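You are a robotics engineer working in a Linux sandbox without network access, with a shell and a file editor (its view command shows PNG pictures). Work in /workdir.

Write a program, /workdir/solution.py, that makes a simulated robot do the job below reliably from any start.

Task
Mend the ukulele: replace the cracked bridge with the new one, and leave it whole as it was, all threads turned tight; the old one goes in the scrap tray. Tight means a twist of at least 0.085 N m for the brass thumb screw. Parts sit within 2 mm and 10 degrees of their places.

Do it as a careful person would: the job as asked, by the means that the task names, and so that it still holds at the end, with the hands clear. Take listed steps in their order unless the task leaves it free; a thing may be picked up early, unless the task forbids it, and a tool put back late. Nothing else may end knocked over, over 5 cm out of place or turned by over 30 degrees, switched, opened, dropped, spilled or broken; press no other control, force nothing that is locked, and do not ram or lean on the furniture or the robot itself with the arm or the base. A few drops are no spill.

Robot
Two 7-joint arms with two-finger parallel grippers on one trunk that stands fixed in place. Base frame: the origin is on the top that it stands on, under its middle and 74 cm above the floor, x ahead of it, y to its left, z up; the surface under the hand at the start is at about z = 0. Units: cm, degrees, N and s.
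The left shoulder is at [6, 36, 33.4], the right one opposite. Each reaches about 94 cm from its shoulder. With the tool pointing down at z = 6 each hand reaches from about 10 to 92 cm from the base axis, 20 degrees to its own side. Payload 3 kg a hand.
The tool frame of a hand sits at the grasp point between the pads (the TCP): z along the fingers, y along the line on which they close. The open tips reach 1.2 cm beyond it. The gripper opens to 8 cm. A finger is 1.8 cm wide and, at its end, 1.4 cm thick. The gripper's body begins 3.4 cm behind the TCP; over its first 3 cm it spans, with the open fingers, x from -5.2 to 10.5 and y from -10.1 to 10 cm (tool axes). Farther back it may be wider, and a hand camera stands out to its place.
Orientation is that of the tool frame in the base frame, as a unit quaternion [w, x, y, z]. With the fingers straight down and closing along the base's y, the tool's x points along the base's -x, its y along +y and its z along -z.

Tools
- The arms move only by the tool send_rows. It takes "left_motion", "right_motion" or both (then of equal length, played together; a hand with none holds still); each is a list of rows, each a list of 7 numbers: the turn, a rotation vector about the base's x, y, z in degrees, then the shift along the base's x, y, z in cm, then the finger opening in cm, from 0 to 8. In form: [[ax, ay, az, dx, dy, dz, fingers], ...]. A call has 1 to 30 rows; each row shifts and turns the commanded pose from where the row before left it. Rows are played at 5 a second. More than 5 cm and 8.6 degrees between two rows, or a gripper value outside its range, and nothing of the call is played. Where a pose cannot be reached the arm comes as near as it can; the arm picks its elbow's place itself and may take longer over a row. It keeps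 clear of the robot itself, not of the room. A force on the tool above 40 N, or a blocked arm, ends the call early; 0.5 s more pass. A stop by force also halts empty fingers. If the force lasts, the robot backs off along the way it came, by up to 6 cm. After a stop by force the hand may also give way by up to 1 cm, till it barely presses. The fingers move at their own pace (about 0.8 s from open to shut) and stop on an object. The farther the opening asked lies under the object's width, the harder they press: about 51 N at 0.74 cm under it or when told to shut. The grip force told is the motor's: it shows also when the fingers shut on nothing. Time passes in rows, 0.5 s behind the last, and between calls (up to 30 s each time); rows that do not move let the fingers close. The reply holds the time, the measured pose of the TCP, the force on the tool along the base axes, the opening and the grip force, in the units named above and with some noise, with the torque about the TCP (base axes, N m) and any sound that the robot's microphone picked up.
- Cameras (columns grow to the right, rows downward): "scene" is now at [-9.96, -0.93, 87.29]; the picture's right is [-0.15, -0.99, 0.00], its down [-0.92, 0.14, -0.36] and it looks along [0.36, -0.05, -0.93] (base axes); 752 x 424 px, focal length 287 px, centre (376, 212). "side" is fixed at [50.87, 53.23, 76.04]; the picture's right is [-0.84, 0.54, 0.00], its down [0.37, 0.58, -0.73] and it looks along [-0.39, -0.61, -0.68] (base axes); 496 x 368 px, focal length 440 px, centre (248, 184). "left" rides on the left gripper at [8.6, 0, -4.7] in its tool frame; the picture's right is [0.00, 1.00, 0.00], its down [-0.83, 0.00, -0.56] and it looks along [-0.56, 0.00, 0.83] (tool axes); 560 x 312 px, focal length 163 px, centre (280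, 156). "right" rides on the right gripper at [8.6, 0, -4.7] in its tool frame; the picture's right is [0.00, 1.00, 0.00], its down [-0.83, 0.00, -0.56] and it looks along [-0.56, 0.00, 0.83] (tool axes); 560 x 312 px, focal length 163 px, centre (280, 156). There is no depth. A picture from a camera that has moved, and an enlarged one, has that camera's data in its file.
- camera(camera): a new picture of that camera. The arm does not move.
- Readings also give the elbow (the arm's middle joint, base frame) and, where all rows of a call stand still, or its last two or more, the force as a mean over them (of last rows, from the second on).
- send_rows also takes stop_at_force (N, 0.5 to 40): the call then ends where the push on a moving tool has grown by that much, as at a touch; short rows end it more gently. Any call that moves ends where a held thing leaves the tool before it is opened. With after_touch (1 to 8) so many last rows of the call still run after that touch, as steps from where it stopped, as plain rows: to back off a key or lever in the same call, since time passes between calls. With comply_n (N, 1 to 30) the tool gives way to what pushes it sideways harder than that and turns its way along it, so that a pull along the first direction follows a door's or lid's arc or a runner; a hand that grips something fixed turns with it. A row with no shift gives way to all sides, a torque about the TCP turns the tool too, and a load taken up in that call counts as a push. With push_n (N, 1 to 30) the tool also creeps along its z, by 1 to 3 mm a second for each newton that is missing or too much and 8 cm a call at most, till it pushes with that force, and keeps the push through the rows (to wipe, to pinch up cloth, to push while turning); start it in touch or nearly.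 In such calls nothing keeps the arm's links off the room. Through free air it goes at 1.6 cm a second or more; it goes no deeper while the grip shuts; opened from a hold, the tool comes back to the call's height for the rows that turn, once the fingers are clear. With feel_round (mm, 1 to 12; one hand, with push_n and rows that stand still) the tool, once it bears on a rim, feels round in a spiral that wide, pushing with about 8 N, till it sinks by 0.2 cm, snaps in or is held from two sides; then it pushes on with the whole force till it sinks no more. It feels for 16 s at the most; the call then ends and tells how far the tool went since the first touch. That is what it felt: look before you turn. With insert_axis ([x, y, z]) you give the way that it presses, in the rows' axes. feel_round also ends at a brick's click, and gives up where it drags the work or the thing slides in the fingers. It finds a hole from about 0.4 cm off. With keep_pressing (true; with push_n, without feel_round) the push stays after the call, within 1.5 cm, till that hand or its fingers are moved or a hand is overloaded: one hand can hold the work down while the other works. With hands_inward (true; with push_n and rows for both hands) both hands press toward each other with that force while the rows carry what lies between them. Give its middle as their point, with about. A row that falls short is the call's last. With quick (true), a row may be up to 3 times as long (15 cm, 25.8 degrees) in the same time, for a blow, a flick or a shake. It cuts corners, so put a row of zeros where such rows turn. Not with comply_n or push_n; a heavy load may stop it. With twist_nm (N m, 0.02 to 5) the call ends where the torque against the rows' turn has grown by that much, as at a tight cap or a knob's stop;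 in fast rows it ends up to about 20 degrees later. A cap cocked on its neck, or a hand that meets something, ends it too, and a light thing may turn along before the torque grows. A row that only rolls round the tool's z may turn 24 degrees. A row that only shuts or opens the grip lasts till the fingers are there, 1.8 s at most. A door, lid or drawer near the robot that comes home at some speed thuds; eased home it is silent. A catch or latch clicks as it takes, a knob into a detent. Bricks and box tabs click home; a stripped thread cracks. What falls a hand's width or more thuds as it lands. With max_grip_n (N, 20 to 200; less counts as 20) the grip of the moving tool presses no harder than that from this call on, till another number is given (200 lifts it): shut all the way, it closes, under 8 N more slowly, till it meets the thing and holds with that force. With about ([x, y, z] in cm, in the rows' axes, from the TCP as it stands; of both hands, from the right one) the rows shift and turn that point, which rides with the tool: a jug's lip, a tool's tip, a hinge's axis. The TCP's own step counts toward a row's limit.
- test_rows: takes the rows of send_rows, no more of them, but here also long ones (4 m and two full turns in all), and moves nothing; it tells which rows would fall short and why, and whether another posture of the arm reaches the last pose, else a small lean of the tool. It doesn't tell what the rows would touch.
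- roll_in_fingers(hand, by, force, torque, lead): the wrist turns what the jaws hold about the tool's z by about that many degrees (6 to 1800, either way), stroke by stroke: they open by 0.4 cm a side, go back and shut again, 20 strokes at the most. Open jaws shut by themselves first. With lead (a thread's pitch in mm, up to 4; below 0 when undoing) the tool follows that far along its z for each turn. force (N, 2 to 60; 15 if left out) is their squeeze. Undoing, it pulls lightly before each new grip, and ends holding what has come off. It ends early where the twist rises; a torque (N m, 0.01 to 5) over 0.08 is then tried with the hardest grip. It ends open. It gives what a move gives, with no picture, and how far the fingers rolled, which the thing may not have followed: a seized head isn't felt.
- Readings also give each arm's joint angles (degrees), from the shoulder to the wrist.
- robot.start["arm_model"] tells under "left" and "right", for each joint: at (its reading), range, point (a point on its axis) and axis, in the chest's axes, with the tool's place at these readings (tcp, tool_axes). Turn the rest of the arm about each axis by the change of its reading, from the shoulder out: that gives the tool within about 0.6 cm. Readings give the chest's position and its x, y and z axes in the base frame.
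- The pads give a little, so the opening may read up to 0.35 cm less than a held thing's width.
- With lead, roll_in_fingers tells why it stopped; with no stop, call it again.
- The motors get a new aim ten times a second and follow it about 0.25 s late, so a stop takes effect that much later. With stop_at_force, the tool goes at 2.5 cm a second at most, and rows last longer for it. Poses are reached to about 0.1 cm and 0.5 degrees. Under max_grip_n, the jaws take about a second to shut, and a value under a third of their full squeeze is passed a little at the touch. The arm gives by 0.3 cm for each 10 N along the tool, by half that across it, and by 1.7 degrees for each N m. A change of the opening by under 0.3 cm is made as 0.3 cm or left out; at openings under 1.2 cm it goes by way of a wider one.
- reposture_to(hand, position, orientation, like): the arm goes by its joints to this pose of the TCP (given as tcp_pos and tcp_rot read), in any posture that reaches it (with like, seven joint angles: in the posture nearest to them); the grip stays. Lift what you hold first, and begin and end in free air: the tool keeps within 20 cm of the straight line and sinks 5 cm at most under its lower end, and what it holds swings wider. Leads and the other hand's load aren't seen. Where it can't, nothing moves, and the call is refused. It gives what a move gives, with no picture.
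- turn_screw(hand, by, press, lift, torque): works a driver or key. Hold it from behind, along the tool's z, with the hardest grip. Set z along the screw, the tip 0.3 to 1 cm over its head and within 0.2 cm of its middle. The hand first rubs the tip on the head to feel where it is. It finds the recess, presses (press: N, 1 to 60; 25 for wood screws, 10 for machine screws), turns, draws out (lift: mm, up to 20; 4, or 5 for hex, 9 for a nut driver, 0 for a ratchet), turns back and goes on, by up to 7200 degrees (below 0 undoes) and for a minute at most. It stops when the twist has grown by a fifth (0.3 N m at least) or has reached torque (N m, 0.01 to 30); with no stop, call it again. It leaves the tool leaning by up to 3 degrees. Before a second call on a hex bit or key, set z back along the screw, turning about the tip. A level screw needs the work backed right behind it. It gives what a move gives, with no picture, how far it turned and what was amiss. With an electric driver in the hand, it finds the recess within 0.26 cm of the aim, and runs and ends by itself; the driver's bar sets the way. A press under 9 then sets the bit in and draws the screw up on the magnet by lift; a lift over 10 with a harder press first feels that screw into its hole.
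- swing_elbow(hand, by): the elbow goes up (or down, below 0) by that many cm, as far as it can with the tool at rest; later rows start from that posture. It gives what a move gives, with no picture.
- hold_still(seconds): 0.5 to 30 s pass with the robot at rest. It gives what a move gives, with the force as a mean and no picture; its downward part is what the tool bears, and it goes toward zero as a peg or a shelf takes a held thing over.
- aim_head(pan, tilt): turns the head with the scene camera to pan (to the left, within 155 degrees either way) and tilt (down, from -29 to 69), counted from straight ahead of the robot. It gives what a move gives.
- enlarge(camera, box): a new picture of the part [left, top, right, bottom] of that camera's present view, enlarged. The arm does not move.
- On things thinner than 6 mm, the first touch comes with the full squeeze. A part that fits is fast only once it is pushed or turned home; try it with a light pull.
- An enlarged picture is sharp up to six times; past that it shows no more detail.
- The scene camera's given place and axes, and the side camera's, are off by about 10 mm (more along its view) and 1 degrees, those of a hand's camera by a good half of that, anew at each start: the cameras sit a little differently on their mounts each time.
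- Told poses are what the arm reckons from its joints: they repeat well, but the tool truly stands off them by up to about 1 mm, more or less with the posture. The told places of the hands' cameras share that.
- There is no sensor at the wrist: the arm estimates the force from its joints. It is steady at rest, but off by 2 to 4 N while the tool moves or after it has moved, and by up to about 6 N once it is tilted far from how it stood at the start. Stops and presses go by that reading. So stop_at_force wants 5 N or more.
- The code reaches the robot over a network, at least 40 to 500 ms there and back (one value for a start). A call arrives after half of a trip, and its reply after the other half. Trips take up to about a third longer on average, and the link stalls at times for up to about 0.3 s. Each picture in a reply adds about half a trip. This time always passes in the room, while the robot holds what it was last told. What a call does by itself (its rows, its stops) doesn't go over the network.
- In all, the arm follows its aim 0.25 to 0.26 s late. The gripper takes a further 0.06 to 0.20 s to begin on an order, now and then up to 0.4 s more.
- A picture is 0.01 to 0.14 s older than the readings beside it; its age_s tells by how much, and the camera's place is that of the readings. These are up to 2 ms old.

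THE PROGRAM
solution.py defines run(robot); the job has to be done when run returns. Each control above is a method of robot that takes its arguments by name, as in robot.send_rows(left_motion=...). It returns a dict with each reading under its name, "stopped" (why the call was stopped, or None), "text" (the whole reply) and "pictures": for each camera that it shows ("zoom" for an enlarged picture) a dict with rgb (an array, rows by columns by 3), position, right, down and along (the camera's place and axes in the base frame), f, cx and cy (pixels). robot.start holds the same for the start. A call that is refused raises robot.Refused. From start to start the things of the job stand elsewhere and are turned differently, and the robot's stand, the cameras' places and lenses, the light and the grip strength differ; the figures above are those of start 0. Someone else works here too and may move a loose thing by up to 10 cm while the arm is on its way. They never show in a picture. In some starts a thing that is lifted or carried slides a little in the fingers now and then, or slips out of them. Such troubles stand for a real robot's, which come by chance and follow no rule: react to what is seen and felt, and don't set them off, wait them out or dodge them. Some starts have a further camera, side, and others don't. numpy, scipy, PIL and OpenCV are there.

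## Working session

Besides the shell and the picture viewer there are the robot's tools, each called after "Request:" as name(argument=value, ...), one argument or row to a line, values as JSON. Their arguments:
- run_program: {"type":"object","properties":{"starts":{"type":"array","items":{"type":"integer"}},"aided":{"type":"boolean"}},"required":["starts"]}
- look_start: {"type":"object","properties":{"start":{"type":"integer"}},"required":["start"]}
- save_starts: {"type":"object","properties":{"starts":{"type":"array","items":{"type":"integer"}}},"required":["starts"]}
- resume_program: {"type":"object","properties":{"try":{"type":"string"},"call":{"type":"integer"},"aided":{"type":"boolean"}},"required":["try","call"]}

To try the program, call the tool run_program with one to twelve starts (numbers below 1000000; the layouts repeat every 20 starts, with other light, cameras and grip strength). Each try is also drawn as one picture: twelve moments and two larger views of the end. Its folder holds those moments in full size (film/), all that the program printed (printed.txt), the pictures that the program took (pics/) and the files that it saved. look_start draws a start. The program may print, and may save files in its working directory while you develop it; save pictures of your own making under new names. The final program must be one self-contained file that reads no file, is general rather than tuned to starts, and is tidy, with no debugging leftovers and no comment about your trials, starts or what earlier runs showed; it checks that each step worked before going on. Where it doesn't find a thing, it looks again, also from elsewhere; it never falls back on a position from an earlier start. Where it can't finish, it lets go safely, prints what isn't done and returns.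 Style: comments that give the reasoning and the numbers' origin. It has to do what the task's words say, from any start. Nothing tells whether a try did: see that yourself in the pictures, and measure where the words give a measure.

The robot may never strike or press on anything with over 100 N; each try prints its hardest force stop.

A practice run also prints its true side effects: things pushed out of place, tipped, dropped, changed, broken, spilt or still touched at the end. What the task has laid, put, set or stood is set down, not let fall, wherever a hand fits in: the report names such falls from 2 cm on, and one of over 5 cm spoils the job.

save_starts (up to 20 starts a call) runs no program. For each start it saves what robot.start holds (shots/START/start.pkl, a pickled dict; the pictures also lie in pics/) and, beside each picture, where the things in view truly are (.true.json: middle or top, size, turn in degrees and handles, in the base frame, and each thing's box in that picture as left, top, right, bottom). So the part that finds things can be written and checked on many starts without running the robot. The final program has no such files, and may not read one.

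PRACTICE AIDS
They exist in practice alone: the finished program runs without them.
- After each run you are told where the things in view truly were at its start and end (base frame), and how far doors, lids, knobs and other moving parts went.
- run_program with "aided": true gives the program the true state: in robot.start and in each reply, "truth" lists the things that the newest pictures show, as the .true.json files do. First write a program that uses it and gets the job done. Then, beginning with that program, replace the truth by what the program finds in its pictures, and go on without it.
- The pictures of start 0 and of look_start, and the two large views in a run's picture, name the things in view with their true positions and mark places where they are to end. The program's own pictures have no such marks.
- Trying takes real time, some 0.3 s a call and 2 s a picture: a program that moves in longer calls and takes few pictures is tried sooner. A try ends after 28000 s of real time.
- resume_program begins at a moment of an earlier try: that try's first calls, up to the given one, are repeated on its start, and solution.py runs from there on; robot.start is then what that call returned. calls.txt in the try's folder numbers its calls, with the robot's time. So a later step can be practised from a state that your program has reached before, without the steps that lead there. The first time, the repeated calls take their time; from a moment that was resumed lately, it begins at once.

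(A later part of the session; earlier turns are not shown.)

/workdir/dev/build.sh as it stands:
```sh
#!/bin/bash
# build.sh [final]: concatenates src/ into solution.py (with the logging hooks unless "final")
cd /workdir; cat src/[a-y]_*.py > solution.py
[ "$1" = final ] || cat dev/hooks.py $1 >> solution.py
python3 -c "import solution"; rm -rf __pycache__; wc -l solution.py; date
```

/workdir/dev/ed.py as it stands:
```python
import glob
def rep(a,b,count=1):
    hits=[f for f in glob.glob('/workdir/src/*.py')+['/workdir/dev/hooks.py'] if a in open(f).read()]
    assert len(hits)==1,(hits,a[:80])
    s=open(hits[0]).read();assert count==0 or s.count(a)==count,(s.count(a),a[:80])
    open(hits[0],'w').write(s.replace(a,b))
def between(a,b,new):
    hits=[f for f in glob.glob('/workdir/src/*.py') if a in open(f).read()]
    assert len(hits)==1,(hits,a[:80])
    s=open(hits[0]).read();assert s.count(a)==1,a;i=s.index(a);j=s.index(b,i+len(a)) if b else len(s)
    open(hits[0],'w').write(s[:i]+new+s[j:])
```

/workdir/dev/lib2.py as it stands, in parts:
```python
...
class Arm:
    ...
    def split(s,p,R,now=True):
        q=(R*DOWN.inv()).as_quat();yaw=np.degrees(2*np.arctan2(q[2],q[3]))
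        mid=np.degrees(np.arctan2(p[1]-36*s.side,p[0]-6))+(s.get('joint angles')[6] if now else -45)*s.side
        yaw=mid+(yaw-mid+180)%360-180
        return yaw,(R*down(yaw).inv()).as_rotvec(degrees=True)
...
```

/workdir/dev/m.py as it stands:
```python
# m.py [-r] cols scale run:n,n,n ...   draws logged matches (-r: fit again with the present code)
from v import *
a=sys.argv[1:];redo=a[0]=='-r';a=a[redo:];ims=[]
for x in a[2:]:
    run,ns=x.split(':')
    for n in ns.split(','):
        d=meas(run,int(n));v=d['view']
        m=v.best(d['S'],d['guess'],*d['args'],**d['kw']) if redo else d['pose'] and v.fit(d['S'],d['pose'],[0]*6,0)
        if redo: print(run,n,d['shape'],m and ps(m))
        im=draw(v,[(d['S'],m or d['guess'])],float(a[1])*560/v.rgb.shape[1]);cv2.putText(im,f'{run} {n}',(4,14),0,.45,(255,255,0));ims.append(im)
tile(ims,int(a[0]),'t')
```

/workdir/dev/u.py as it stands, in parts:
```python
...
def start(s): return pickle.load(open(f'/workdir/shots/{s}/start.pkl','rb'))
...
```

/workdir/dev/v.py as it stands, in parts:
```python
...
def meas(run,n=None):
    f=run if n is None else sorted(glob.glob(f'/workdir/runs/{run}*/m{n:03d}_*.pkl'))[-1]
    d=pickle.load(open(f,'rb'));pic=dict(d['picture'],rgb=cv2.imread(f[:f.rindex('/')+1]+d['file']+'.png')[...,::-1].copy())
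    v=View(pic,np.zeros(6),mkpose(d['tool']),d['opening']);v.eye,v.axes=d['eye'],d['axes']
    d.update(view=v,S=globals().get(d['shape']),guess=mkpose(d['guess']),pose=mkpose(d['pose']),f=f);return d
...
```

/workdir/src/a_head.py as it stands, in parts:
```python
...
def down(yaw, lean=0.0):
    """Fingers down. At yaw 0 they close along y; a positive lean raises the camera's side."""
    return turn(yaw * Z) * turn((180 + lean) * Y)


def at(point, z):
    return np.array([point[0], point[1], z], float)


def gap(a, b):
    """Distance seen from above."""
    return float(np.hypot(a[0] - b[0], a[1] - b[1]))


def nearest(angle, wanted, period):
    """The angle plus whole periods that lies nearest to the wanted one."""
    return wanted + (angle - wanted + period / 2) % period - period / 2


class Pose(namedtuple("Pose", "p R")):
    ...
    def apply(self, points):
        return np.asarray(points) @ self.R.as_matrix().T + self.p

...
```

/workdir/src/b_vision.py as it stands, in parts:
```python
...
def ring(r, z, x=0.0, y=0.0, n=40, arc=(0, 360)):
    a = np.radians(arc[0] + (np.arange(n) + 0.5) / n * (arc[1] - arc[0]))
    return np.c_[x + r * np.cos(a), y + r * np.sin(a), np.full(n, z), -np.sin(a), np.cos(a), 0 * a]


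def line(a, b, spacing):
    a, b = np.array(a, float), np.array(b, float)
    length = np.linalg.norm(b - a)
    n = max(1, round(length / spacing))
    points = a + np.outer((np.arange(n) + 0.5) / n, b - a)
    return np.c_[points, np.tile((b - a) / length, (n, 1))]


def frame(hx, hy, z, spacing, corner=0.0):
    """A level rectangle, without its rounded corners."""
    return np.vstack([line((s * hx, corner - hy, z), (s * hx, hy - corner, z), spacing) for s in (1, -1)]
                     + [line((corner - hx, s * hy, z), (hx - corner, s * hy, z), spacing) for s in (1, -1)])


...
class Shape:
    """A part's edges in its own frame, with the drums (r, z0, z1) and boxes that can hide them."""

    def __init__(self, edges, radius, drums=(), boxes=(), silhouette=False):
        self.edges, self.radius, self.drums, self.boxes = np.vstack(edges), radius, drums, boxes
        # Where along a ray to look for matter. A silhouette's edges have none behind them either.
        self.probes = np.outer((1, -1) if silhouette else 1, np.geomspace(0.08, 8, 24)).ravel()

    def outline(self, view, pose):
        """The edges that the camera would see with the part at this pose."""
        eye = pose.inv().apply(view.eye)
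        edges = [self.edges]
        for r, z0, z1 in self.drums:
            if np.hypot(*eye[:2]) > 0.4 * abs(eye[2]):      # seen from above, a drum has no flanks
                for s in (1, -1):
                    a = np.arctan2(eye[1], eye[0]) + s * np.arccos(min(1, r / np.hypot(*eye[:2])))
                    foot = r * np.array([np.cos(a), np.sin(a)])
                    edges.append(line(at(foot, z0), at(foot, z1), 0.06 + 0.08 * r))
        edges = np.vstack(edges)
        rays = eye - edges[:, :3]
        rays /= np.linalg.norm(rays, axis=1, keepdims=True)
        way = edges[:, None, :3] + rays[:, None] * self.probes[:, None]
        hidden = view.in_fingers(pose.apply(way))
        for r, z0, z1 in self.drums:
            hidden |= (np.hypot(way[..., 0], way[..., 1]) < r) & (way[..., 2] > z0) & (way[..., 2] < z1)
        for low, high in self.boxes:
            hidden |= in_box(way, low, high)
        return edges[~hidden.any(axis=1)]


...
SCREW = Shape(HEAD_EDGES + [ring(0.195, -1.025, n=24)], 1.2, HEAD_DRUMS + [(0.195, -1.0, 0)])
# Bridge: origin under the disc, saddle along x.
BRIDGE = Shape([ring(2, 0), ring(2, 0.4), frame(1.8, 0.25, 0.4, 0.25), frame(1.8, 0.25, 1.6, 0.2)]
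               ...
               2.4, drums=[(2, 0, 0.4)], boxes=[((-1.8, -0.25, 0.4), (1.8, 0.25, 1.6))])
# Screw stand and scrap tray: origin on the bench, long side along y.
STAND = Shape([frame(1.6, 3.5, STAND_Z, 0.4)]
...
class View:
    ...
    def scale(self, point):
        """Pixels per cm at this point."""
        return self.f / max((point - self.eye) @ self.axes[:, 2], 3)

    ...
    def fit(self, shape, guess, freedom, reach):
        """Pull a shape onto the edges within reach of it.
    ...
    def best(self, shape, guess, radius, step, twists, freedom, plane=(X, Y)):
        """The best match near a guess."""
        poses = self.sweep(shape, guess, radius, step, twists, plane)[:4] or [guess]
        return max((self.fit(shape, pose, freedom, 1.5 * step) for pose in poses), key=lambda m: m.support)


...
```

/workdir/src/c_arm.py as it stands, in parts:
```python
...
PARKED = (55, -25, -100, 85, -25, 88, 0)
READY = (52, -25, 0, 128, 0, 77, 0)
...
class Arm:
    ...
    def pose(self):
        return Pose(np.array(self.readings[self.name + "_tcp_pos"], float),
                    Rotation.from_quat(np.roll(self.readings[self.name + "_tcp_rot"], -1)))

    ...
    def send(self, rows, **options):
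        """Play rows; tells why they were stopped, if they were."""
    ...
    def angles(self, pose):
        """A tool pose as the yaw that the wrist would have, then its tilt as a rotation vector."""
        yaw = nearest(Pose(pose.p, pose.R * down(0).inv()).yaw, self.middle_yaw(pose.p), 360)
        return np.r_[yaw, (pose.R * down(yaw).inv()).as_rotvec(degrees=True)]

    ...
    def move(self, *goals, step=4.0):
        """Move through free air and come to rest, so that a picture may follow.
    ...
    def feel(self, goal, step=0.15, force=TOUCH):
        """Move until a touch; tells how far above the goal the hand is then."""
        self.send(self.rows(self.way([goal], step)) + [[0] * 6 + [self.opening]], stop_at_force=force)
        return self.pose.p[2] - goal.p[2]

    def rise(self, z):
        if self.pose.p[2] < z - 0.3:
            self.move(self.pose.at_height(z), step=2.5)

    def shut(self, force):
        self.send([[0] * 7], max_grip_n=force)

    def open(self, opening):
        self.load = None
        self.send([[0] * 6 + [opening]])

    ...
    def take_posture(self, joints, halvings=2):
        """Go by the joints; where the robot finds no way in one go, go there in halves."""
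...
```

```bash
cd /workdir/dev; cat > e1.py <<'E'
from ed import *
rep('''    """A part's edges in its own frame, with the drums (r, z0, z1) and boxes that can hide them."""

    def __init__(self, edges, radius, drums=(), boxes=(), silhouette=False):
        self.edges, self.radius, self.drums, self.boxes = np.vstack(edges), radius, drums, boxes
''','''    """A part's edges in its own frame, with the drums (r, z0, z1) and boxes that can hide them.

    Fine edges lie under a millimetre apart and count in close-ups only.
    """

    def __init__(self, edges, radius, drums=(), boxes=(), fine=(), silhouette=False):
        self.edges, self.fine = np.vstack(edges), fine
        self.radius, self.drums, self.boxes = radius, drums, boxes
''')
rep('''        edges = [self.edges]
''','''        edges = [self.edges, *(self.fine if view.scale(pose.p) > 30 else ())]
''')
between('# Bridge: origin','# Screw stand','''# Bridge: origin under the disc, saddle along x. The saddle's corners are rounded; its top has four grooves.
GROOVES = (-1.425, -0.475, 0.475, 1.425)
BRIDGE = Shape([ring(2, 0), ring(2, 0.4), frame(1.78, 0.22, 0.4, 0.25), frame(1.78, 0.23, 1.55, 0.2)]
               + [line((x, y, 0.4), (x, y, 1.55), 0.4) for x in (-1.78, 1.78) for y in (-0.23, 0.23)],
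               2.4, drums=[(2, 0, 0.4)], boxes=[((-1.78, -0.22, 0.4), (1.78, 0.22, 1.55))],
               fine=[frame(0.036, 0.255, 1.59, 0.13) + (x, 0, 0, 0, 0, 0) for x in GROOVES])
''')
E
cat > t3.py <<'E'
from v import *
for f in sorted(glob.glob('/workdir/runs/015*/m*BRIDGE.pkl')):
    d=meas(f);v=d['view']
    T=[t for t in d['truth'] if 'bridge' in t['name'] and gap(t['centre'],d['guess'].p)<3]
    if not T: continue
    m=v.best(BRIDGE,d['guess'],*d['args'],**d['kw']);t=T[0]
    print(f[14:-11],'head' if v.tool is None else 'hand',d['args'][0],f"scale {v.scale(m.pose.p):.0f} old {d['support']:.2f} {nearest(d['pose'].yaw-t['yaw']-90,0,180):5.1f} new {m.support:.2f} {nearest(m.pose.yaw-t['yaw']-90,0,180):5.1f}",(m.pose.apply(.8*Z)-t['centre']).round(2),round(m.pose.tilt,1))
E
python3 e1.py; python3 t3.py;  python3 m.py -r 3 1.1 015_start28:83,107,105 015_start23:84 015_start31:88,89
```

```text
015_start20/m026 head 1.0 scale 21 old 0.81   0.6 new 0.79   0.9 [-0.27  0.08  0.  ] 0.0
015_start20/m068 head 1.0 scale 21 old 0.78   0.2 new 0.79   0.8 [-0.26  0.08  0.  ] 0.0
015_start20/m081 hand 1.5 scale 50 old 0.55   0.4 new 0.54  -0.2 [ 0.02 -0.06  0.  ] 0.0
015_start20/m082 hand 0.4 scale 79 old 0.55  -0.3 new 0.46   0.0 [-0.05 -0.06  0.  ] 0.0
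015_start23/m026 head 1.0 scale 17 old 0.78  -0.5 new 0.75  -0.5 [ 0.13 -0.    0.  ] 0.0
015_start23/m068 head 1.0 scale 17 old 0.78  -0.4 new 0.75  -0.4 [ 0.12 -0.    0.  ] 0.0
015_start23/m075 hand 1.5 scale 50 old 0.64   0.7 new 0.53   0.2 [-0.06 -0.08  0.  ] 0.0
015_start23/m076 hand 0.4 scale 78 old 0.56   0.3 new 0.47   0.4 [-0.15 -0.04  0.  ] 0.0
015_start23/m078 hand 2 scale 40 old 0.71   0.5 new 0.67  -0.1 [-0.04 -0.07  0.  ] 0.0
015_start23/m080 head 1.0 scale 17 old 0.76  -0.5 new 0.76  -0.4 [ 0.12 -0.    0.  ] 0.0
015_start23/m081 hand 1.5 scale 52 old 0.76   0.3 new 0.74   0.5 [-0.02 -0.09  0.  ] 0.0
015_start23/m082 hand 0.4 scale 80 old 0.70   0.2 new 0.57   0.1 [-0.02 -0.1   0.  ] 0.0
015_start23/m084 hand 1.0 scale 75 old 0.57   0.2 new 0.62   1.7 [-0.04 -0.04  0.  ] 1.5
015_start28/m026 head 1.0 scale 16 old 0.75   0.4 new 0.77   0.6 [-0.17 -0.02  0.  ] 0.0
015_start28/m068 head 1.0 scale 16 old 0.73   0.4 new 0.76   0.6 [-0.17 -0.02  0.  ] 0.0
015_start28/m075 hand 1.5 scale 50 old 0.54   0.1 new 0.47   0.1 [-0.02 -0.1   0.  ] 0.0
015_start28/m076 hand 0.4 scale 80 old 0.59  -0.3 new 0.49  -0.6 [-0.2  -0.12  0.  ] 0.0
015_start28/m079 hand 2 scale 40 old 0.63   0.1 new 0.60  -0.3 [-0.1 -0.1  0. ] 0.0
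015_start28/m081 head 1.0 scale 16 old 0.74   0.6 new 0.76   1.1 [-0.17 -0.01  0.  ] 0.0
015_start28/m082 hand 1.5 scale 52 old 0.61  -4.1 new 0.65  -1.3 [-0.03  0.01  0.  ] 0.0
015_start28/m083 hand 0.4 scale 79 old 0.47  -2.4 new 0.63  -1.0 [-0.08 -0.    0.  ] 0.0
015_start28/m084 hand 4 scale 34 old 0.47   1.5 new 0.31 -12.1 [-0.3  -0.23  0.  ] 0.0
015_start28/m086 head 1.0 scale 16 old 0.75   0.7 new 0.75   0.8 [-0.17 -0.01  0.  ] 0.0
015_start28/m087 hand 1.5 scale 52 old 0.65  -1.5 new 0.64  -0.7 [-0.07 -0.    0.  ] 0.0
015_start28/m088 hand 0.4 scale 79 old 0.37  -2.7 new 0.52   1.1 [-0.06 -0.03  0.  ] 0.0
015_start28/m089 hand 4 scale 34 old 0.42   1.4 new 0.46   1.0 [-0.07 -0.04  0.  ] 0.0
015_start28/m091 head 1.0 scale 16 old 0.73   0.6 new 0.76   1.1 [-0.17 -0.01  0.  ] 0.0
015_start28/m092 hand 1.5 scale 52 old 0.57  -2.8 new 0.65  -1.1 [-0.06 -0.    0.  ] 0.0
015_start28/m093 hand 0.4 scale 79 old 0.43   0.6 new 0.56   0.8 [-0.07 -0.02  0.  ] 0.0
015_start28/m094 hand 4 scale 34 old 0.40   1.0 new 0.31  13.0 [-0.23 -0.29  0.  ] 0.0
015_start28/m096 head 1.0 scale 16 old 0.75   0.7 new 0.76   0.9 [-0.17 -0.01  0.  ] 0.0
015_start28/m097 hand 1.5 scale 51 old 0.57  -3.9 new 0.60   1.1 [-0.07 -0.03  0.  ] 0.0
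015_start28/m098 hand 0.4 scale 79 old 0.47  -2.4 new 0.60  -0.5 [-0.05  0.    0.  ] 0.0
015_start28/m099 hand 4 scale 35 old 0.50   1.3 new 0.32  13.9 [-0.21 -0.32  0.  ] 0.0
015_start28/m101 head 1.0 scale 16 old 0.73   0.6 new 0.75   1.0 [-0.17 -0.01  0.  ] 0.0
015_start28/m102 hand 1.5 scale 51 old 0.55  -4.2 new 0.61   1.1 [-0.08 -0.04  0.  ] 0.0
015_start28/m103 hand 0.4 scale 79 old 0.52   0.3 new 0.59  -1.4 [-0.05  0.01  0.  ] 0.0
015_start28/m105 hand 1.0 scale 74 old 0.61   0.9 new 0.73   0.3 [-0.05  0.1  -0.03] 0.6
015_start28/m107 hand 0.6 scale 59 old 0.64   0.9 new 0.70   0.7 [-0.05  0.04 -0.09] 2.0
015_start31/m026 head 1.0 scale 15 old 0.78  -0.5 new 0.78  -0.6 [0.27 0.13 0.  ] 0.0
015_start31/m068 head 1.0 scale 15 old 0.78  -0.4 new 0.79  -0.3 [0.28 0.13 0.  ] 0.0
015_start31/m075 hand 1.5 scale 51 old 0.61   0.5 new 0.57   0.5 [-0.06 -0.08  0.  ] 0.0
015_start31/m076 hand 0.4 scale 79 old 0.54  -0.2 new 0.49  -0.0 [-0.1  -0.07  0.  ] 0.0
015_start31/m078 hand 2 scale 41 old 0.65   0.5 new 0.63   0.7 [-0.03 -0.07  0.  ] 0.0
015_start31/m087 head 1.0 scale 15 old 0.78  -0.5 new 0.79  -0.3 [0.04 0.14 0.  ] 0.0
015_start31/m088 hand 1.5 scale 50 old 0.57   3.7 new 0.64   1.5 [ 0.1  -0.06  0.  ] 0.0
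015_start31/m089 hand 0.4 scale 79 old 0.53   6.6 new 0.64   1.3 [ 0.16 -0.09  0.  ] 0.0
015_start28 83 BRIDGE [33.816 12.897  0.   ] yaw -39.0 tilt 0.0 sup 0.63
015_start28 107 BRIDGE [31.843 -1.936  4.906] yaw 0.7 tilt 2.0 sup 0.70
015_start28 105 BRIDGE [31.961 -2.106  6.174] yaw 1.3 tilt 0.6 sup 0.73
015_start23 84 BRIDGE [21.951  2.87   6.203] yaw 1.7 tilt 1.5 sup 0.62
015_start31 88 BRIDGE [42.099 17.141  0.   ] yaw 42.5 tilt 0.0 sup 0.64
015_start31 89 BRIDGE [42.162 17.111  0.   ] yaw 42.3 tilt 0.0 sup 0.64
```

View /workdir/pics/t.png

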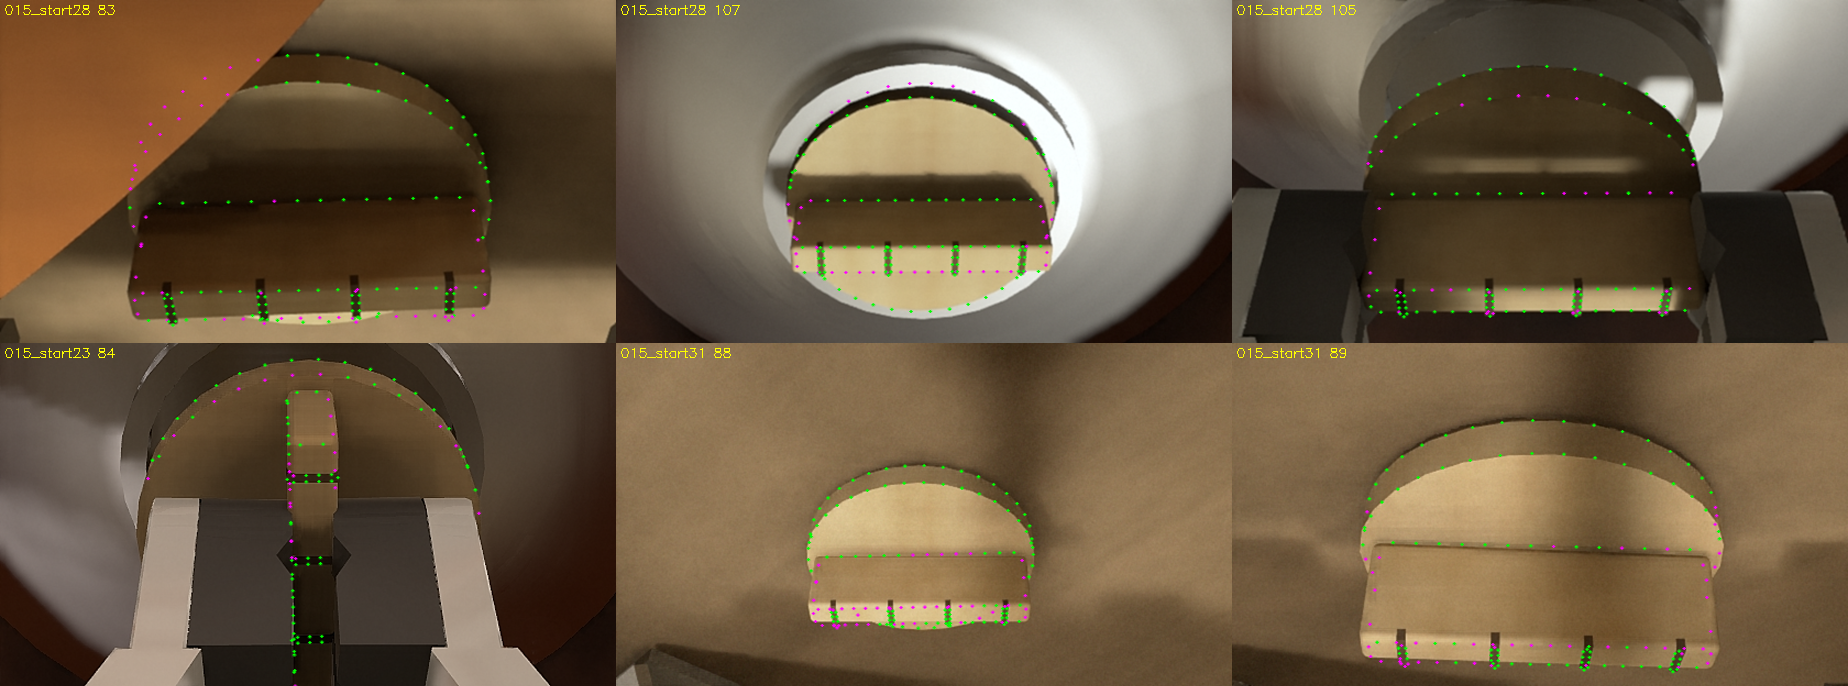

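```bash
cd /workdir/dev; cat > t4.py <<'E'
from v import *
D=[]
for f in sorted(glob.glob('/workdir/runs/015*/m*BRIDGE.pkl')):
    d=meas(f);v=d['view']
    T=[t for t in d['truth'] if 'bridge' in t['name'] and gap(t['centre'],d['guess'].p)<3]
    if not T or v.tool is None or d['args'][0]==4 or ('start28' in f and 87<=int(f[-14:-11])<=98): continue
    m=v.best(BRIDGE,d['guess'],*d['args'],**d['kw']);D.append((v,m.pose,d['args'][3]))
def mk(r,h,fx,fy,tx,ty,tz,vx,vy,gw,gy,gz,gs):
    return Shape([ring(r, 0), ring(r, h), frame(fx, fy, h, 0.25,.05), frame(tx, ty, tz, 0.2,.05)]
               + [line((x, y, h), (x, y, tz), 0.4) for x in (-vx, vx) for y in (-vy, vy)],
               2.4, drums=[(2, 0, h)], boxes=[((-1.78, -0.22, h), (1.78, 0.22, tz))],
               fine=[frame(gw, gy, gz, 0.13) + (x*gs, 0, 0, 0, 0, 0) for x in (-1.5,-.5,.5,1.5)])
def sc(x):
    S=mk(*x);return np.array([v.fit(S,p,fr,.05).support for v,p,fr in D])
x=np.array([2,.4,1.8,.24,1.8,.25,1.55,1.8,.25,.04,.26,1.6,.95]);b=sc(x).mean()
for it in range(2):
  for i in range(len(x)):
    c=[(sc(x+d*np.eye(len(x))[i]).mean(),d) for d in np.array([-.04,-.02,0,.02,.04])*(.25 if i in(9,12) else 1)]
    b,d=max(c);x[i]+=d
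  print(x,b)
print(sc(x))
E
time python3 t4.py; nproc
```

```text
[2.    0.44  1.8   0.2   1.82  0.25  1.53  1.84  0.25  0.045 0.26  1.56  0.955] 0.7039186167342856
[2.    0.44  1.8   0.2   1.82  0.25  1.53  1.82  0.25  0.05  0.26  1.56  0.955] 0.7086388051358676
[0.713 0.554 0.737 0.609 0.768 0.84  0.724 0.676 0.465 0.587 0.697 0.8   0.703 0.77  0.734 0.796 0.77  0.737 0.632 0.742 0.784 0.753]
2
real	0m23.627s
user	0m23.663s
sys	0m0.132s
```

```bash
cd /workdir; grep -n "roll_in_fingers" dev/*.py | cut -c1-260; ls runs; for r in runs/01[0-2]*; do echo $r; grep -h -i -E "N m|rolled" $r/log.txt $r/printed.txt 2>/dev/null | cut -c1-330 | tail -7; done
```

```text
dev/seq.py:6:        r=R.call('roll_in_fingers',hand='right',by=-1800,lead=-0.7,force=25);R.show('roll')
002_start0
003_start0
004_start3
005_start3
006_start0
007_start0
008_start2
009_start2
009_start3
009_start7
010_start2
010_start3
010_start7
011_start1
011_start5
011_start9
012_start16
012_start5
012_start9
013_start0
013_start3
013_start5
013_start9
014_start20
014_start23
014_start28
014_start31
015_start20
015_start23
015_start28
015_start31
runs/010_start2
roll 162.4 [31.66  5.26  8.31] 290.2 [ 0.2 -0.3] F [-0.8, 0.8, -0.5] Tz 0.2 w 2.15 0.0 [  -8   38   60  135  -58   39 -193] ['fingers rolled: -1010.0', 'strokes: 6']
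!!roll_in_fingers 175.8 [31.66  5.25  8.87] 290.1 [ 0.3 -0.2] F [0.2, 1.1, 0.8] Tz 0.02 w 1.24 23.5 [  -8   37   62  136  -57   39 -193] ['fingers rolled: -290.0', 'strokes: 2', 'stopped: it has come off its thread and is still held']
roll 175.8 [31.66  5.25  8.87] 290.1 [ 0.3 -0.2] F [0.2, 1.1, 0.8] Tz 0.02 w 1.24 23.5 [  -8   37   62  136  -57   39 -193] ['fingers rolled: -290.0', 'strokes: 2', 'stopped: it has come off its thread and is still held']
roll 261.5 [31.94 -9.58  8.08] 281.2 [ 0.3 -0.4] F [0.3, 0.7, -0.3] Tz 0.09 w 2.17 0.1 [ -26   15   62  158  -43   19 -205] ['fingers rolled: -1000.0', 'strokes: 6']
roll 329.9 [31.94 -9.51  8.33] 280.9 [-0.2 -0. ] F [0.5, -0.2, 0.3] Tz 0.19 w 2.06 0.0 [ -29   16   65  158  -44   21 -204] ['fingers rolled: -1000.0', 'strokes: 6']
!!roll_in_fingers 343.2 [31.91 -9.51  8.89] 280.1 [-0. -0.] F [0.1, 0.7, 0.5] Tz 0.21 w 1.23 23.9 [ -35   16   70  158  -44   22 -203] ['fingers rolled: -280.0', 'strokes: 2', 'stopped: it has come off its thread and is still held']
roll 343.2 [31.91 -9.51  8.89] 280.1 [-0. -0.] F [0.1, 0.7, 0.5] Tz 0.21 w 1.23 23.9 [ -35   16   70  158  -44   22 -203] ['fingers rolled: -280.0', 'strokes: 2', 'stopped: it has come off its thread and is still held']
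runs/010_start3
roll 97.2 [21.95 10.13  7.88] 300.3 [0.5 0.1] F [-0.9, 1.4, 0.1] Tz 0.06 w 2.18 0.0 [   4   40   61  135  -60   40 -189] ['fingers rolled: -1020.0', 'strokes: 6']
roll 166.7 [21.87 10.1   8.13] 299.8 [-0.1  0.3] F [-0.5, 0.0, -0.8] Tz -0.07 w 2.18 0.1 [   3   41   63  134  -60   42 -188] ['fingers rolled: -1020.0', 'strokes: 6']
!!roll_in_fingers 180.8 [21.92 10.08  8.64] 299.8 [-0.1  0.2] F [-0.3, -0.1, -2.8] Tz 0.09 w 1.27 25.1 [   3   40   64  135  -59   42 -189] ['fingers rolled: -300.0', 'strokes: 2', 'stopped: it has come off its thread and is still held']
roll 180.8 [21.92 10.08  8.64] 299.8 [-0.1  0.2] F [-0.3, -0.1, -2.8] Tz 0.09 w 1.27 25.1 [   3   40   64  135  -59   42 -189] ['fingers rolled: -300.0', 'strokes: 2', 'stopped: it has come off its thread and is still held']
!!roll_in_fingers 271.6 [21.97 -4.53  8.74] 228.2 [-0. -0.] F [-0.8, -0.4, 0.1] Tz 0.17 w 0.08 0.1 [ -12    7   69  163  -24   16 -148] ['stops so far: 1, the hardest at 40 N', 'stopped: the force on the tool passed its limit at 40 N (the readings are from after the stop); the commanded pose is now the measured one', 'fingers ro
roll 271.6 [21.97 -4.53  8.74] 228.2 [-0. -0.] F [-0.8, -0.4, 0.1] Tz 0.17 w 0.08 0.1 [ -12    7   69  163  -24   16 -148] ['stops so far: 1, the hardest at 40 N', 'stopped: the force on the tool passed its limit at 40 N (the readings are from after the stop); the commanded pose is now the measured one', 'fingers rolled: -920.0'
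runs/010_start7
roll 163.7 [21.86  5.15  8.09] 300.0 [ 0.7 -0.9] F [-1.6, -2.3, -0.1] Tz 0.24 w 2.18 0.0 [  -4   35   65  144  -63   36 -187] ['fingers rolled: -1020.0', 'strokes: 6']
!!roll_in_fingers 177.7 [21.83  5.14  8.72] 300.0 [ 0.8 -0.6] F [-0.3, -1.9, -2.3] Tz -0.01 w 1.28 23.5 [  -6   34   66  144  -61   36 -188] ['fingers rolled: -300.0', 'strokes: 2', 'stopped: it has come off its thread and is still held']
roll 177.7 [21.83  5.14  8.72] 300.0 [ 0.8 -0.6] F [-0.3, -1.9, -2.3] Tz -0.01 w 1.28 23.5 [  -6   34   66  144  -61   36 -188] ['fingers rolled: -300.0', 'strokes: 2', 'stopped: it has come off its thread and is still held']
roll 263.5 [22.02 -9.53  8.05] 239.9 [0.1 0.1] F [-0.5, -2.8, -0.6] Tz 0.11 w 2.18 0.0 [  43   -1   17  172    3   10 -183] ['fingers rolled: -960.0', 'strokes: 6']
roll 330.4 [22.03 -9.52  8.23] 239.9 [-0.2 -0.1] F [-1.1, -2.3, 0.0] Tz 0.12 w 2.2 0.1 [  44   -2   16  172    2   10 -182] ['fingers rolled: -960.0', 'strokes: 6']
!!roll_in_fingers 355.7 [22.04 -9.41  8.83] 240.2 [-0.3 -0. ] F [1.5, -1.8, -1.2] Tz -0.04 w 1.3 25.0 [  46   -4   14  172    3   12 -183] ['fingers rolled: -420.0', 'strokes: 3', 'stopped: it has come off its thread and is still held']
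roll 355.7 [22.04 -9.41  8.83] 240.2 [-0.3 -0. ] F [1.5, -1.8, -1.2] Tz -0.04 w 1.3 25.0 [  46   -4   14  172    3   12 -183] ['fingers rolled: -420.0', 'strokes: 3', 'stopped: it has come off its thread and is still held']
runs/011_start1
!!roll_in_fingers 186.8 [31.86  5.34  7.87] 3.2 [-0.   0.1] F [0.8, -0.3, 0.9] Tz 0.08 w 2.11 0.1 [ 55  18   2 139  -2  23  56] ['fingers rolled: 63.0', 'strokes: 4', 'stopped: the twist at the wrist rose to the torque asked for']
tight 0.12 186.8 [31.86  5.34  7.87] 3.2 [-0.   0.1] F [0.8, -0.3, 0.9] Tz 0.08 w 2.11 0.1 [ 55  18   2 139  -2  23  56] ['fingers rolled: 63.0', 'strokes: 4', 'stopped: the twist at the wrist rose to the torque asked for']
tight 0.15 227.9 [31.86  5.33  7.87] 13.2 [ 0.1 -0.1] F [0.8, 0.2, 0.2] Tz 0.15 w 2.06 0.0 [ 58  18   0 140   0  22  45] ['fingers rolled: 360.0', 'strokes: 5']
tight 0.2 259.8 [31.9   5.33  7.87] 13.1 [-0.   0.1] F [-0.1, 1.0, -0.1] Tz 0.08 w 2.16 0.1 [ 59  18  -1 139   1  23  44] ['fingers rolled: 360.0', 'strokes: 4']
tight 0.25 291.6 [31.86  5.34  7.89] 12.6 [-0.   0.3] F [0.0, -1.0, -0.2] Tz -0.01 w 2.16 0.1 [ 59  18  -1 139   1  23  44] ['fingers rolled: 360.0', 'strokes: 4']
tight 0.3 320.8 [31.94  5.31  7.9 ] 12.3 [-0.   0.2] F [0.2, 0.4, 0.8] Tz 0.07 w 2.16 0.1 [ 61  18  -3 139   3  23  43] ['fingers rolled: 360.0', 'strokes: 4']
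tight 0.4 349.8 [31.92  5.31  7.88] 12.4 [-0.5  0.1] F [-0.9, -0.5, 0.6] Tz 0.05 w 2.16 0.0 [ 62  18  -3 139   2  23  44] ['fingers rolled: 360.0', 'strokes: 4']
runs/011_start5
!!roll_in_fingers 185.7 [21.97 -9.38  7.63] 133.6 [ 0.1 -0. ] F [-0.9, 1.2, -1.0] Tz -0.09 w 2.18 0.0 [ 30   0  29 171   0   9 -75] ['fingers rolled: 204.0', 'strokes: 4', 'stopped: the twist at the wrist rose to the torque asked for']
tight 185.7 [21.97 -9.38  7.63] 133.6 [ 0.1 -0. ] F [-0.9, 1.2, -1.0] Tz -0.09 w 2.18 0.0 [ 30   0  29 171   0   9 -75] ['fingers rolled: 204.0', 'strokes: 4', 'stopped: the twist at the wrist rose to the torque asked for']
runs/011_start9
tight 168.2 [26.95 -9.33  8.38] -48.8 [-0.3 -0.1] F [0.8, 0.4, 0.2] Tz 0.19 w 2.16 0.1 [ 29   1  22 166  -3  13 103] ['fingers rolled: 1110.0', 'strokes: 7']
tight 238.1 [26.89 -9.33  8.12] -39.0 [-0.9  0.5] F [1.2, 0.8, 1.1] Tz 0.07 w 2.17 0.1 [ 30   2  21 166  -4  13  94] ['fingers rolled: 1070.0', 'strokes: 7']
tight 302.7 [26.97 -9.38  8.11] 162.8 [-1.1  0.1] F [-0.3, 1.1, 1.3] Tz 0.09 w 2.16 0.0 [  19    2   32  166   -8   13 -105] ['fingers rolled: 459.0', 'strokes: 8']
tight 365.2 [26.9  -9.43  8.19] 70.3 [-1.6  0.7] F [-0.2, 1.0, -0.1] Tz 0.1 w 2.17 0.1 [ 24   2  27 166  -5  14 -15] ['fingers rolled: 454.0', 'strokes: 9']
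runs/012_start16
runs/012_start5
runs/012_start9
```

```bash
cd /workdir; sed -n '/^def run/,$p' runs/012_start5/solution.py | tail -28 | cut -c1-240; ls runs/012_start5 | head -20; for r in runs/012*; do echo $r; cat $r/printed.txt | cut -c1-260 | tail -12; done
```

```text
def run(robot):
    L,R=arms(robot)
    c=at(thing(robot.start,'cover plate')['centre'],0)
    for a in (L,R): a.go((at(a.pos,48),None),op=2.2)
    L.posture(PARK);R.posture(HUB)
    s=c+[0,-7.3,0]
    g={22:20,27:30,32:200}[int(c[0])]
    R.go((at(s,11),down(60)));R.go((at(s,7.7),None),step=1,stop_at_force=6);R.show()
    R.grip(0,max_grip_n=g);R.rows([[0,0,15,0,0,0,0]]*4);R.show('undone');zoom(R,at(s,7),6,'x')
    for i,d in enumerate([15,15,15,10]+[5]*13):
        r=R.rows([[0,0,-d,0,0,0,0]]+[[0]*7]*10);a=R.get('ft_torque')[2]
        if i==0: log(r['text'])
        b=[R.call('hold_still',seconds=2)['right_ft_torque'][2] for k in range(2)]
        if i==0: log(R.st['r']['text'])
        t=[t for t in robot.camera(camera='right')['truth'] if 'thumb' in t['name'] and t['centre'][1]<c[1]][0]
        log(round(R.split(R.pos,R.rot)[0],1),t['yaw'],a,b,R.pos[2],R.get('contact_force')[2],R.get('gripper_force'),'sound' in r['text'])
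    R.grip(2.2);R.show();zoom(R,at(s,7),6,'x');R.call('hold_still',seconds=20);zoom(R,at(s,7),6,'x')
calls.txt
film
film.png
log.txt
pics
printed.txt
solution.py
x.pkl
runs/012_start16
runs/012_start5
runs/012_start9
```

```bash
cd /workdir; for r in runs/012*; do echo $r; grep -E '^[0-9-]' $r/log.txt | cut -c1-100 | tail -18; done; sed -n '/^def run/,$p' runs/011_start5/solution.py | grep -n -B1 -A2 roll_in | cut -c1-240; grep -h -i "about 0" -r runs/0[01]*/log.txt runs/0[01]*/printed.txt -l; grep -h -i "about 0" -r runs/0[01]*/log.txt runs/0[01]*/printed.txt | cut -c1-330 | head -5
```

```text
runs/012_start16
105.0 -45.0 0.09 [0.08, 0.07] 7.63 2.1 40.0 False
90.2 -59.0 0.08 [0.09, 0.09] 7.62 2.6 40.0 False
75.0 -74.0 0.16 [0.15, 0.15] 7.62 1.3 39.8 False
64.8 -85.0 -0.02 [-0.01, -0.02] 7.62 1.2 40.1 False
59.8 -89.0 0.1 [0.08, 0.06] 7.62 0.2 39.7 False
55.0 -94.0 0.01 [0.03, 0.04] 7.62 0.6 39.6 False
50.2 -99.0 -0.03 [-0.02, -0.02] 7.62 1.1 39.8 False
44.9 -104.0 0.07 [0.06, -0.03] 7.61 1.2 40.0 False
39.8 -108.0 0.06 [0.04, 0.02] 7.61 1.2 40.2 False
35.0 -108.0 -0.05 [-0.08, -0.09] 7.61 1.1 40.4 False
29.7 -108.0 0.1 [0.09, 0.05] 7.61 0.9 40.0 False
25.0 -110.0 0.02 [0.05, 0.07] 7.61 0.7 40.3 False
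19.8 -114.0 0.17 [0.11, 0.12] 7.61 1.4 40.2 False
14.8 -117.0 0.04 [0.09, 0.04] 7.61 0.8 39.8 False
10.1 -121.0 0.18 [0.19, 0.17] 7.61 1.4 39.5 False
4.9 -122.0 0.13 [0.15, 0.14] 7.61 0.3 40.2 False
-0.1 -122.0 0.12 [0.06, 0.09] 7.61 0.2 40.3 False
runs/012_start5
105.2 -45.0 0.0 [-0.02, 0.01] 7.76 0.6 17.6 False
90.2 -60.0 -0.02 [-0.04, -0.05] 7.75 -0.6 17.8 False
75.0 -75.0 0.05 [0.07, 0.03] 7.75 1.0 17.6 False
65.2 -85.0 0.13 [0.09, 0.16] 7.75 -1.1 17.7 False
60.2 -90.0 0.19 [0.21, 0.19] 7.74 -1.0 17.9 False
55.2 -95.0 0.03 [0.1, 0.04] 7.74 1.3 17.8 False
50.4 -95.0 -0.01 [0.09, 0.08] 7.74 0.8 17.8 False
45.0 -94.0 0.05 [0.03, -0.03] 7.74 2.2 20.2 False
40.2 -95.0 0.15 [0.15, 0.16] 7.74 -0.8 20.4 False
35.0 -99.0 0.23 [0.16, 0.23] 7.73 0.3 19.5 False
30.1 -102.0 0.06 [0.11, 0.09] 7.73 0.5 20.6 False
25.3 -106.0 0.1 [0.08, 0.1] 7.74 -0.4 19.9 False
20.3 -108.0 0.03 [0.04, -0.04] 7.74 2.2 19.0 False
15.2 -109.0 0.09 [0.09, 0.0] 7.74 -0.8 20.1 False
10.3 -109.0 0.08 [0.12, 0.08] 7.74 -0.6 20.5 False
5.3 -108.0 -0.13 [-0.13, -0.09] 7.74 -0.1 19.7 False
0.5 -108.0 -0.05 [-0.06, -0.05] 7.74 0.5 19.6 False
runs/012_start9
105.4 -45.0 0.11 [0.1, 0.09] 7.83 4.2 28.9 False
90.3 -60.0 0.07 [0.05, 0.05] 7.83 3.9 28.1 False
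75.2 -75.0 0.08 [0.1, 0.06] 7.83 0.4 28.3 False
64.9 -85.0 -0.02 [0.06, 0.04] 7.83 3.8 28.1 False
60.0 -90.0 0.01 [0.07, 0.02] 7.83 4.9 28.1 False
55.1 -95.0 0.03 [0.0, -0.01] 7.83 4.7 28.4 False
49.9 -98.0 0.09 [-0.02, 0.06] 7.84 3.5 28.6 False
45.0 -97.0 -0.03 [0.0, 0.01] 7.85 4.0 27.1 False
40.0 -97.0 0.01 [0.01, 0.05] 7.85 3.1 27.1 False
35.4 -99.0 0.0 [0.05, 0.05] 7.85 4.9 27.5 False
30.3 -102.0 0.06 [0.08, 0.07] 7.85 4.3 27.7 False
25.1 -107.0 0.05 [0.09, 0.08] 7.85 4.7 28.3 False
20.3 -110.0 0.03 [0.06, 0.0] 7.85 4.9 27.8 False
15.2 -110.0 0.15 [0.12, 0.11] 7.85 3.8 27.2 False
10.1 -110.0 0.19 [0.16, 0.19] 7.85 3.9 28.1 False
5.0 -110.0 0.12 [0.16, 0.14] 7.85 4.2 26.9 False
0.0 -110.0 0.2 [0.2, 0.19] 7.85 5.3 27.5 False
9-        R.go((at(s,11),down(90)));R.go((at(s,8.0),None),step=1,stop_at_force=6);R.show()
10:        R.call('roll_in_fingers',hand='right',by=-120,lead=-0.8,force=25);R.show('undo');zoom(R,at(s,7),6,'x')
11-        for t in (None,.05,.07,.085,.1,.12,.15,.2,.25,.3,.4):
12:            R.call('roll_in_fingers',hand='right',by=360,lead=0.8,**({'torque':t} if t else {}));R.show(f'tight {t}');zoom(R,at(s,7),6,'x')
13-        return
14-    R.go((at(s,11),down(18)));R.go((at(s,8.0),None),step=1,stop_at_force=6);R.show()
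--
20-    for i in range(4):
21:        r=R.call('roll_in_fingers',hand='right',by=1800,lead=0.8,torque=.11);R.show('tight');zoom(R,at(s,7),6,'x')
22-        if r['stopped']: break
runs/011_start1/log.txt
!!roll_in_fingers 50.3 [31.9   5.34  7.87] 1.0 [ 0.  -0.1] F [1.1, 0.5, 0.6] Tz 0.07 w 2.21 0.0 [ 66  18  -8 139   6  23  53] ['fingers rolled: 160.0', 'strokes: 4', 'stopped: it turns too hard, or the strokes slip, at about 0.24 N m']
tight None 50.3 [31.9   5.34  7.87] 1.0 [ 0.  -0.1] F [1.1, 0.5, 0.6] Tz 0.07 w 2.21 0.0 [ 66  18  -8 139   6  23  53] ['fingers rolled: 160.0', 'strokes: 4', 'stopped: it turns too hard, or the strokes slip, at about 0.24 N m']
```

```bash
cd /workdir; grep -E "^tight|^undo" runs/011_start1/log.txt | sed -E 's/\[ *[-0-9 ]+\] //' | cut -c1-250; cd dev; python3 - <<'E'
from v import *
for r in ('011_start1','011_start5','011_start9'):
    for f in glob.glob(f'/workdir/runs/{r}/*.pkl'): print(f)
E
grep -h -i "thumb\|yaw" ../runs/011_start1/log.txt | cut -c1-200 | head -14; grep -h " shut " ../runs/015*/log.txt | awk '{print $NF}' | tr '\n' ' '; for r in ../runs/011*; do grep -oE " w [0-9.]+ [0-9.]+" $r/log.txt | sort -k3 -n | tail -1; done
```

```text
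undo 25.6 [31.9   5.31  7.96] 210.3 [0.2 0.2] F [-0.1, -0.5, 1.0] Tz -0.02 w 2.17 0.0 ['fingers rolled: -120.0', 'strokes: 2']
tight None 50.3 [31.9   5.34  7.87] 1.0 [ 0.  -0.1] F [1.1, 0.5, 0.6] Tz 0.07 w 2.21 0.0 ['fingers rolled: 160.0', 'strokes: 4', 'stopped: it turns too hard, or the strokes slip, at about 0.24 N m']
tight 0.05 62.0 [31.9   5.34  7.86] 0.3 [-0.1 -0.1] F [-0.2, -0.2, -0.5] Tz -0.06 w 2.17 0.1 ['fingers rolled: 0.0', 'strokes: 2', 'stopped: the twist at the wrist rose to the torque asked for']
tight 0.07 92.1 [31.86  5.33  7.87] 123.9 [0.1 0.1] F [0.4, 0.6, -0.3] Tz 0.07 w 2.15 0.0 ['fingers rolled: 58.0', 'strokes: 4', 'stopped: the twist at the wrist rose to the torque asked for']
tight 0.085 131.5 [31.89  5.3   7.86] -53.7 [0.1 0.1] F [-0.1, -0.7, -0.4] Tz 0.02 w 2.06 0.0 ['fingers rolled: 360.0', 'strokes: 6']
tight 0.1 162.6 [31.85  5.32  7.86] 65.7 [ 0.4 -0.2] F [0.5, -0.7, -0.5] Tz -0.01 w 2.16 0.1 ['fingers rolled: 62.0', 'strokes: 4', 'stopped: the twist at the wrist rose to the torque asked for']
tight 0.12 186.8 [31.86  5.34  7.87] 3.2 [-0.   0.1] F [0.8, -0.3, 0.9] Tz 0.08 w 2.11 0.1 ['fingers rolled: 63.0', 'strokes: 4', 'stopped: the twist at the wrist rose to the torque asked for']
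tight 0.15 227.9 [31.86  5.33  7.87] 13.2 [ 0.1 -0.1] F [0.8, 0.2, 0.2] Tz 0.15 w 2.06 0.0 ['fingers rolled: 360.0', 'strokes: 5']
tight 0.2 259.8 [31.9   5.33  7.87] 13.1 [-0.   0.1] F [-0.1, 1.0, -0.1] Tz 0.08 w 2.16 0.1 ['fingers rolled: 360.0', 'strokes: 4']
tight 0.25 291.6 [31.86  5.34  7.89] 12.6 [-0.   0.3] F [0.0, -1.0, -0.2] Tz -0.01 w 2.16 0.1 ['fingers rolled: 360.0', 'strokes: 4']
tight 0.3 320.8 [31.94  5.31  7.9 ] 12.3 [-0.   0.2] F [0.2, 0.4, 0.8] Tz 0.07 w 2.16 0.1 ['fingers rolled: 360.0', 'strokes: 4']
tight 0.4 349.8 [31.92  5.31  7.88] 12.4 [-0.5  0.1] F [-0.9, -0.5, 0.6] Tz 0.05 w 2.16 0.0 ['fingers rolled: 360.0', 'strokes: 4']
/workdir/runs/011_start1/x.pkl
/workdir/runs/011_start5/x.pkl
/workdir/runs/011_start9/x.pkl
28.9) 29.8) 37.8) 49.3) 24.5) 24.6) 41.1) 24.5) 24.8) 30.8) 27.8) 34.6) 32.3) 29.8) 28.7) 29.1) 37.0) 29.6) 28.7)  w 2.17 0.1
 w 1.25 23.1
 w 1.25 25.0
```

```bash
cd /workdir/dev; cat > e2.py <<'E'
from ed import *
between('GROOVES =','# Screw stand','''GROOVES = (-1.43, -0.48, 0.48, 1.43)
BRIDGE = Shape([ring(2, 0), ring(2, 0.42), frame(1.8, 0.21, 0.42, 0.25), frame(1.81, 0.25, 1.54, 0.2, corner=0.05)]
               + [line((x, y, 0.42), (x, y, 1.54), 0.4) for x in (-1.81, 1.81) for y in (-0.25, 0.25)],
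               2.4, drums=[(2, 0, 0.42)], boxes=[((-1.78, -0.21, 0.42), (1.78, 0.21, 1.54))],
               fine=[frame(0.045, 0.26, 1.57, 0.13) + (x, 0, 0, 0, 0, 0) for x in GROOVES])
''')
E
python3 e2.py
cat > x_tq.py <<'E'
def run(robot):
    rd=dict(robot.start);L,R=Arm(robot,'left',rd),Arm(robot,'right',rd)
    out=open('log.txt','w');P=lambda *a:print(*a,file=out,flush=True)
    c=at([t for t in robot.start['truth'] if t['name']=='cover plate'][0]['centre'],0)
    for a in (L,R): a.opening=2.2;a.rise(48)
    R.take_posture(PARKED);L.take_posture(PARKED);R.take_posture(READY)
    s=c+[0,7.3,0];z=7.65
    def yaw(): return [(t['yaw'],t['centre'][2]) for t in robot.camera(camera='right')['truth'] if 'thumb' in t['name'] and t['centre'][1]>c[1]]
    R.move(Pose(at(s,11),down(150)));R.feel(Pose(at(s,z),down(150)),step=.5)
    def back(): R.open(2.2);R.move(Pose(at(s,z),down(150)))
    for g in (0,20,200,0):
        if g: R.shut(g)
        T=[]
        for i in range(30):
            R.send([[0,0,-4,0,0,0,R.opening]]);T.append(rd['right_ft_torque'][2])
        P('steps grip',g,rd['right_gripper_force'],np.mean(T[4:]).round(3),np.std(T[4:]).round(3),T,yaw());back()
    for g in (0,200):
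        for t in (.06,.1,.14,.18,.24,.32):
            res=[]
            for k in range(3):
                if g: R.shut(g)
                st=R.send([[0,0,-4,0,0,0,R.opening]]*20,twist_nm=t);res.append((bool(st),round(150-R.angles(R.pose)[0])));back()
                if st and t==.06 and k==0: P(st)
            P('twist',g,t,res)
    P(yaw())
    for t in (None,.09,.09,.12):
        r=robot.roll_in_fingers(hand='right',by=90,lead=.8,**({'torque':t} if t else {}));rd.update(r)
        P(t,r['time'],r['stopped'],[l for l in r['text'].split('\n') if 'rolled' in l or 'strokes' in l or 'sound' in l],R.pose.p,R.angles(R.pose).round(),yaw());back()
    R.move(Pose(at(s,7.9),down(90)));R.shut(200);F=[]
    for i in range(14):
        if R.send([[0,0,0,0,0,-.1,0]]): break
        F.append((rd['right_tcp_pos'][2],rd['right_contact_force'][2]))
    P(F);R.open(2.2);R.rise(15)
E
./build.sh dev/x_tq.py
```

```text
1291 solution.py
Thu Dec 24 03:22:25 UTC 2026
```

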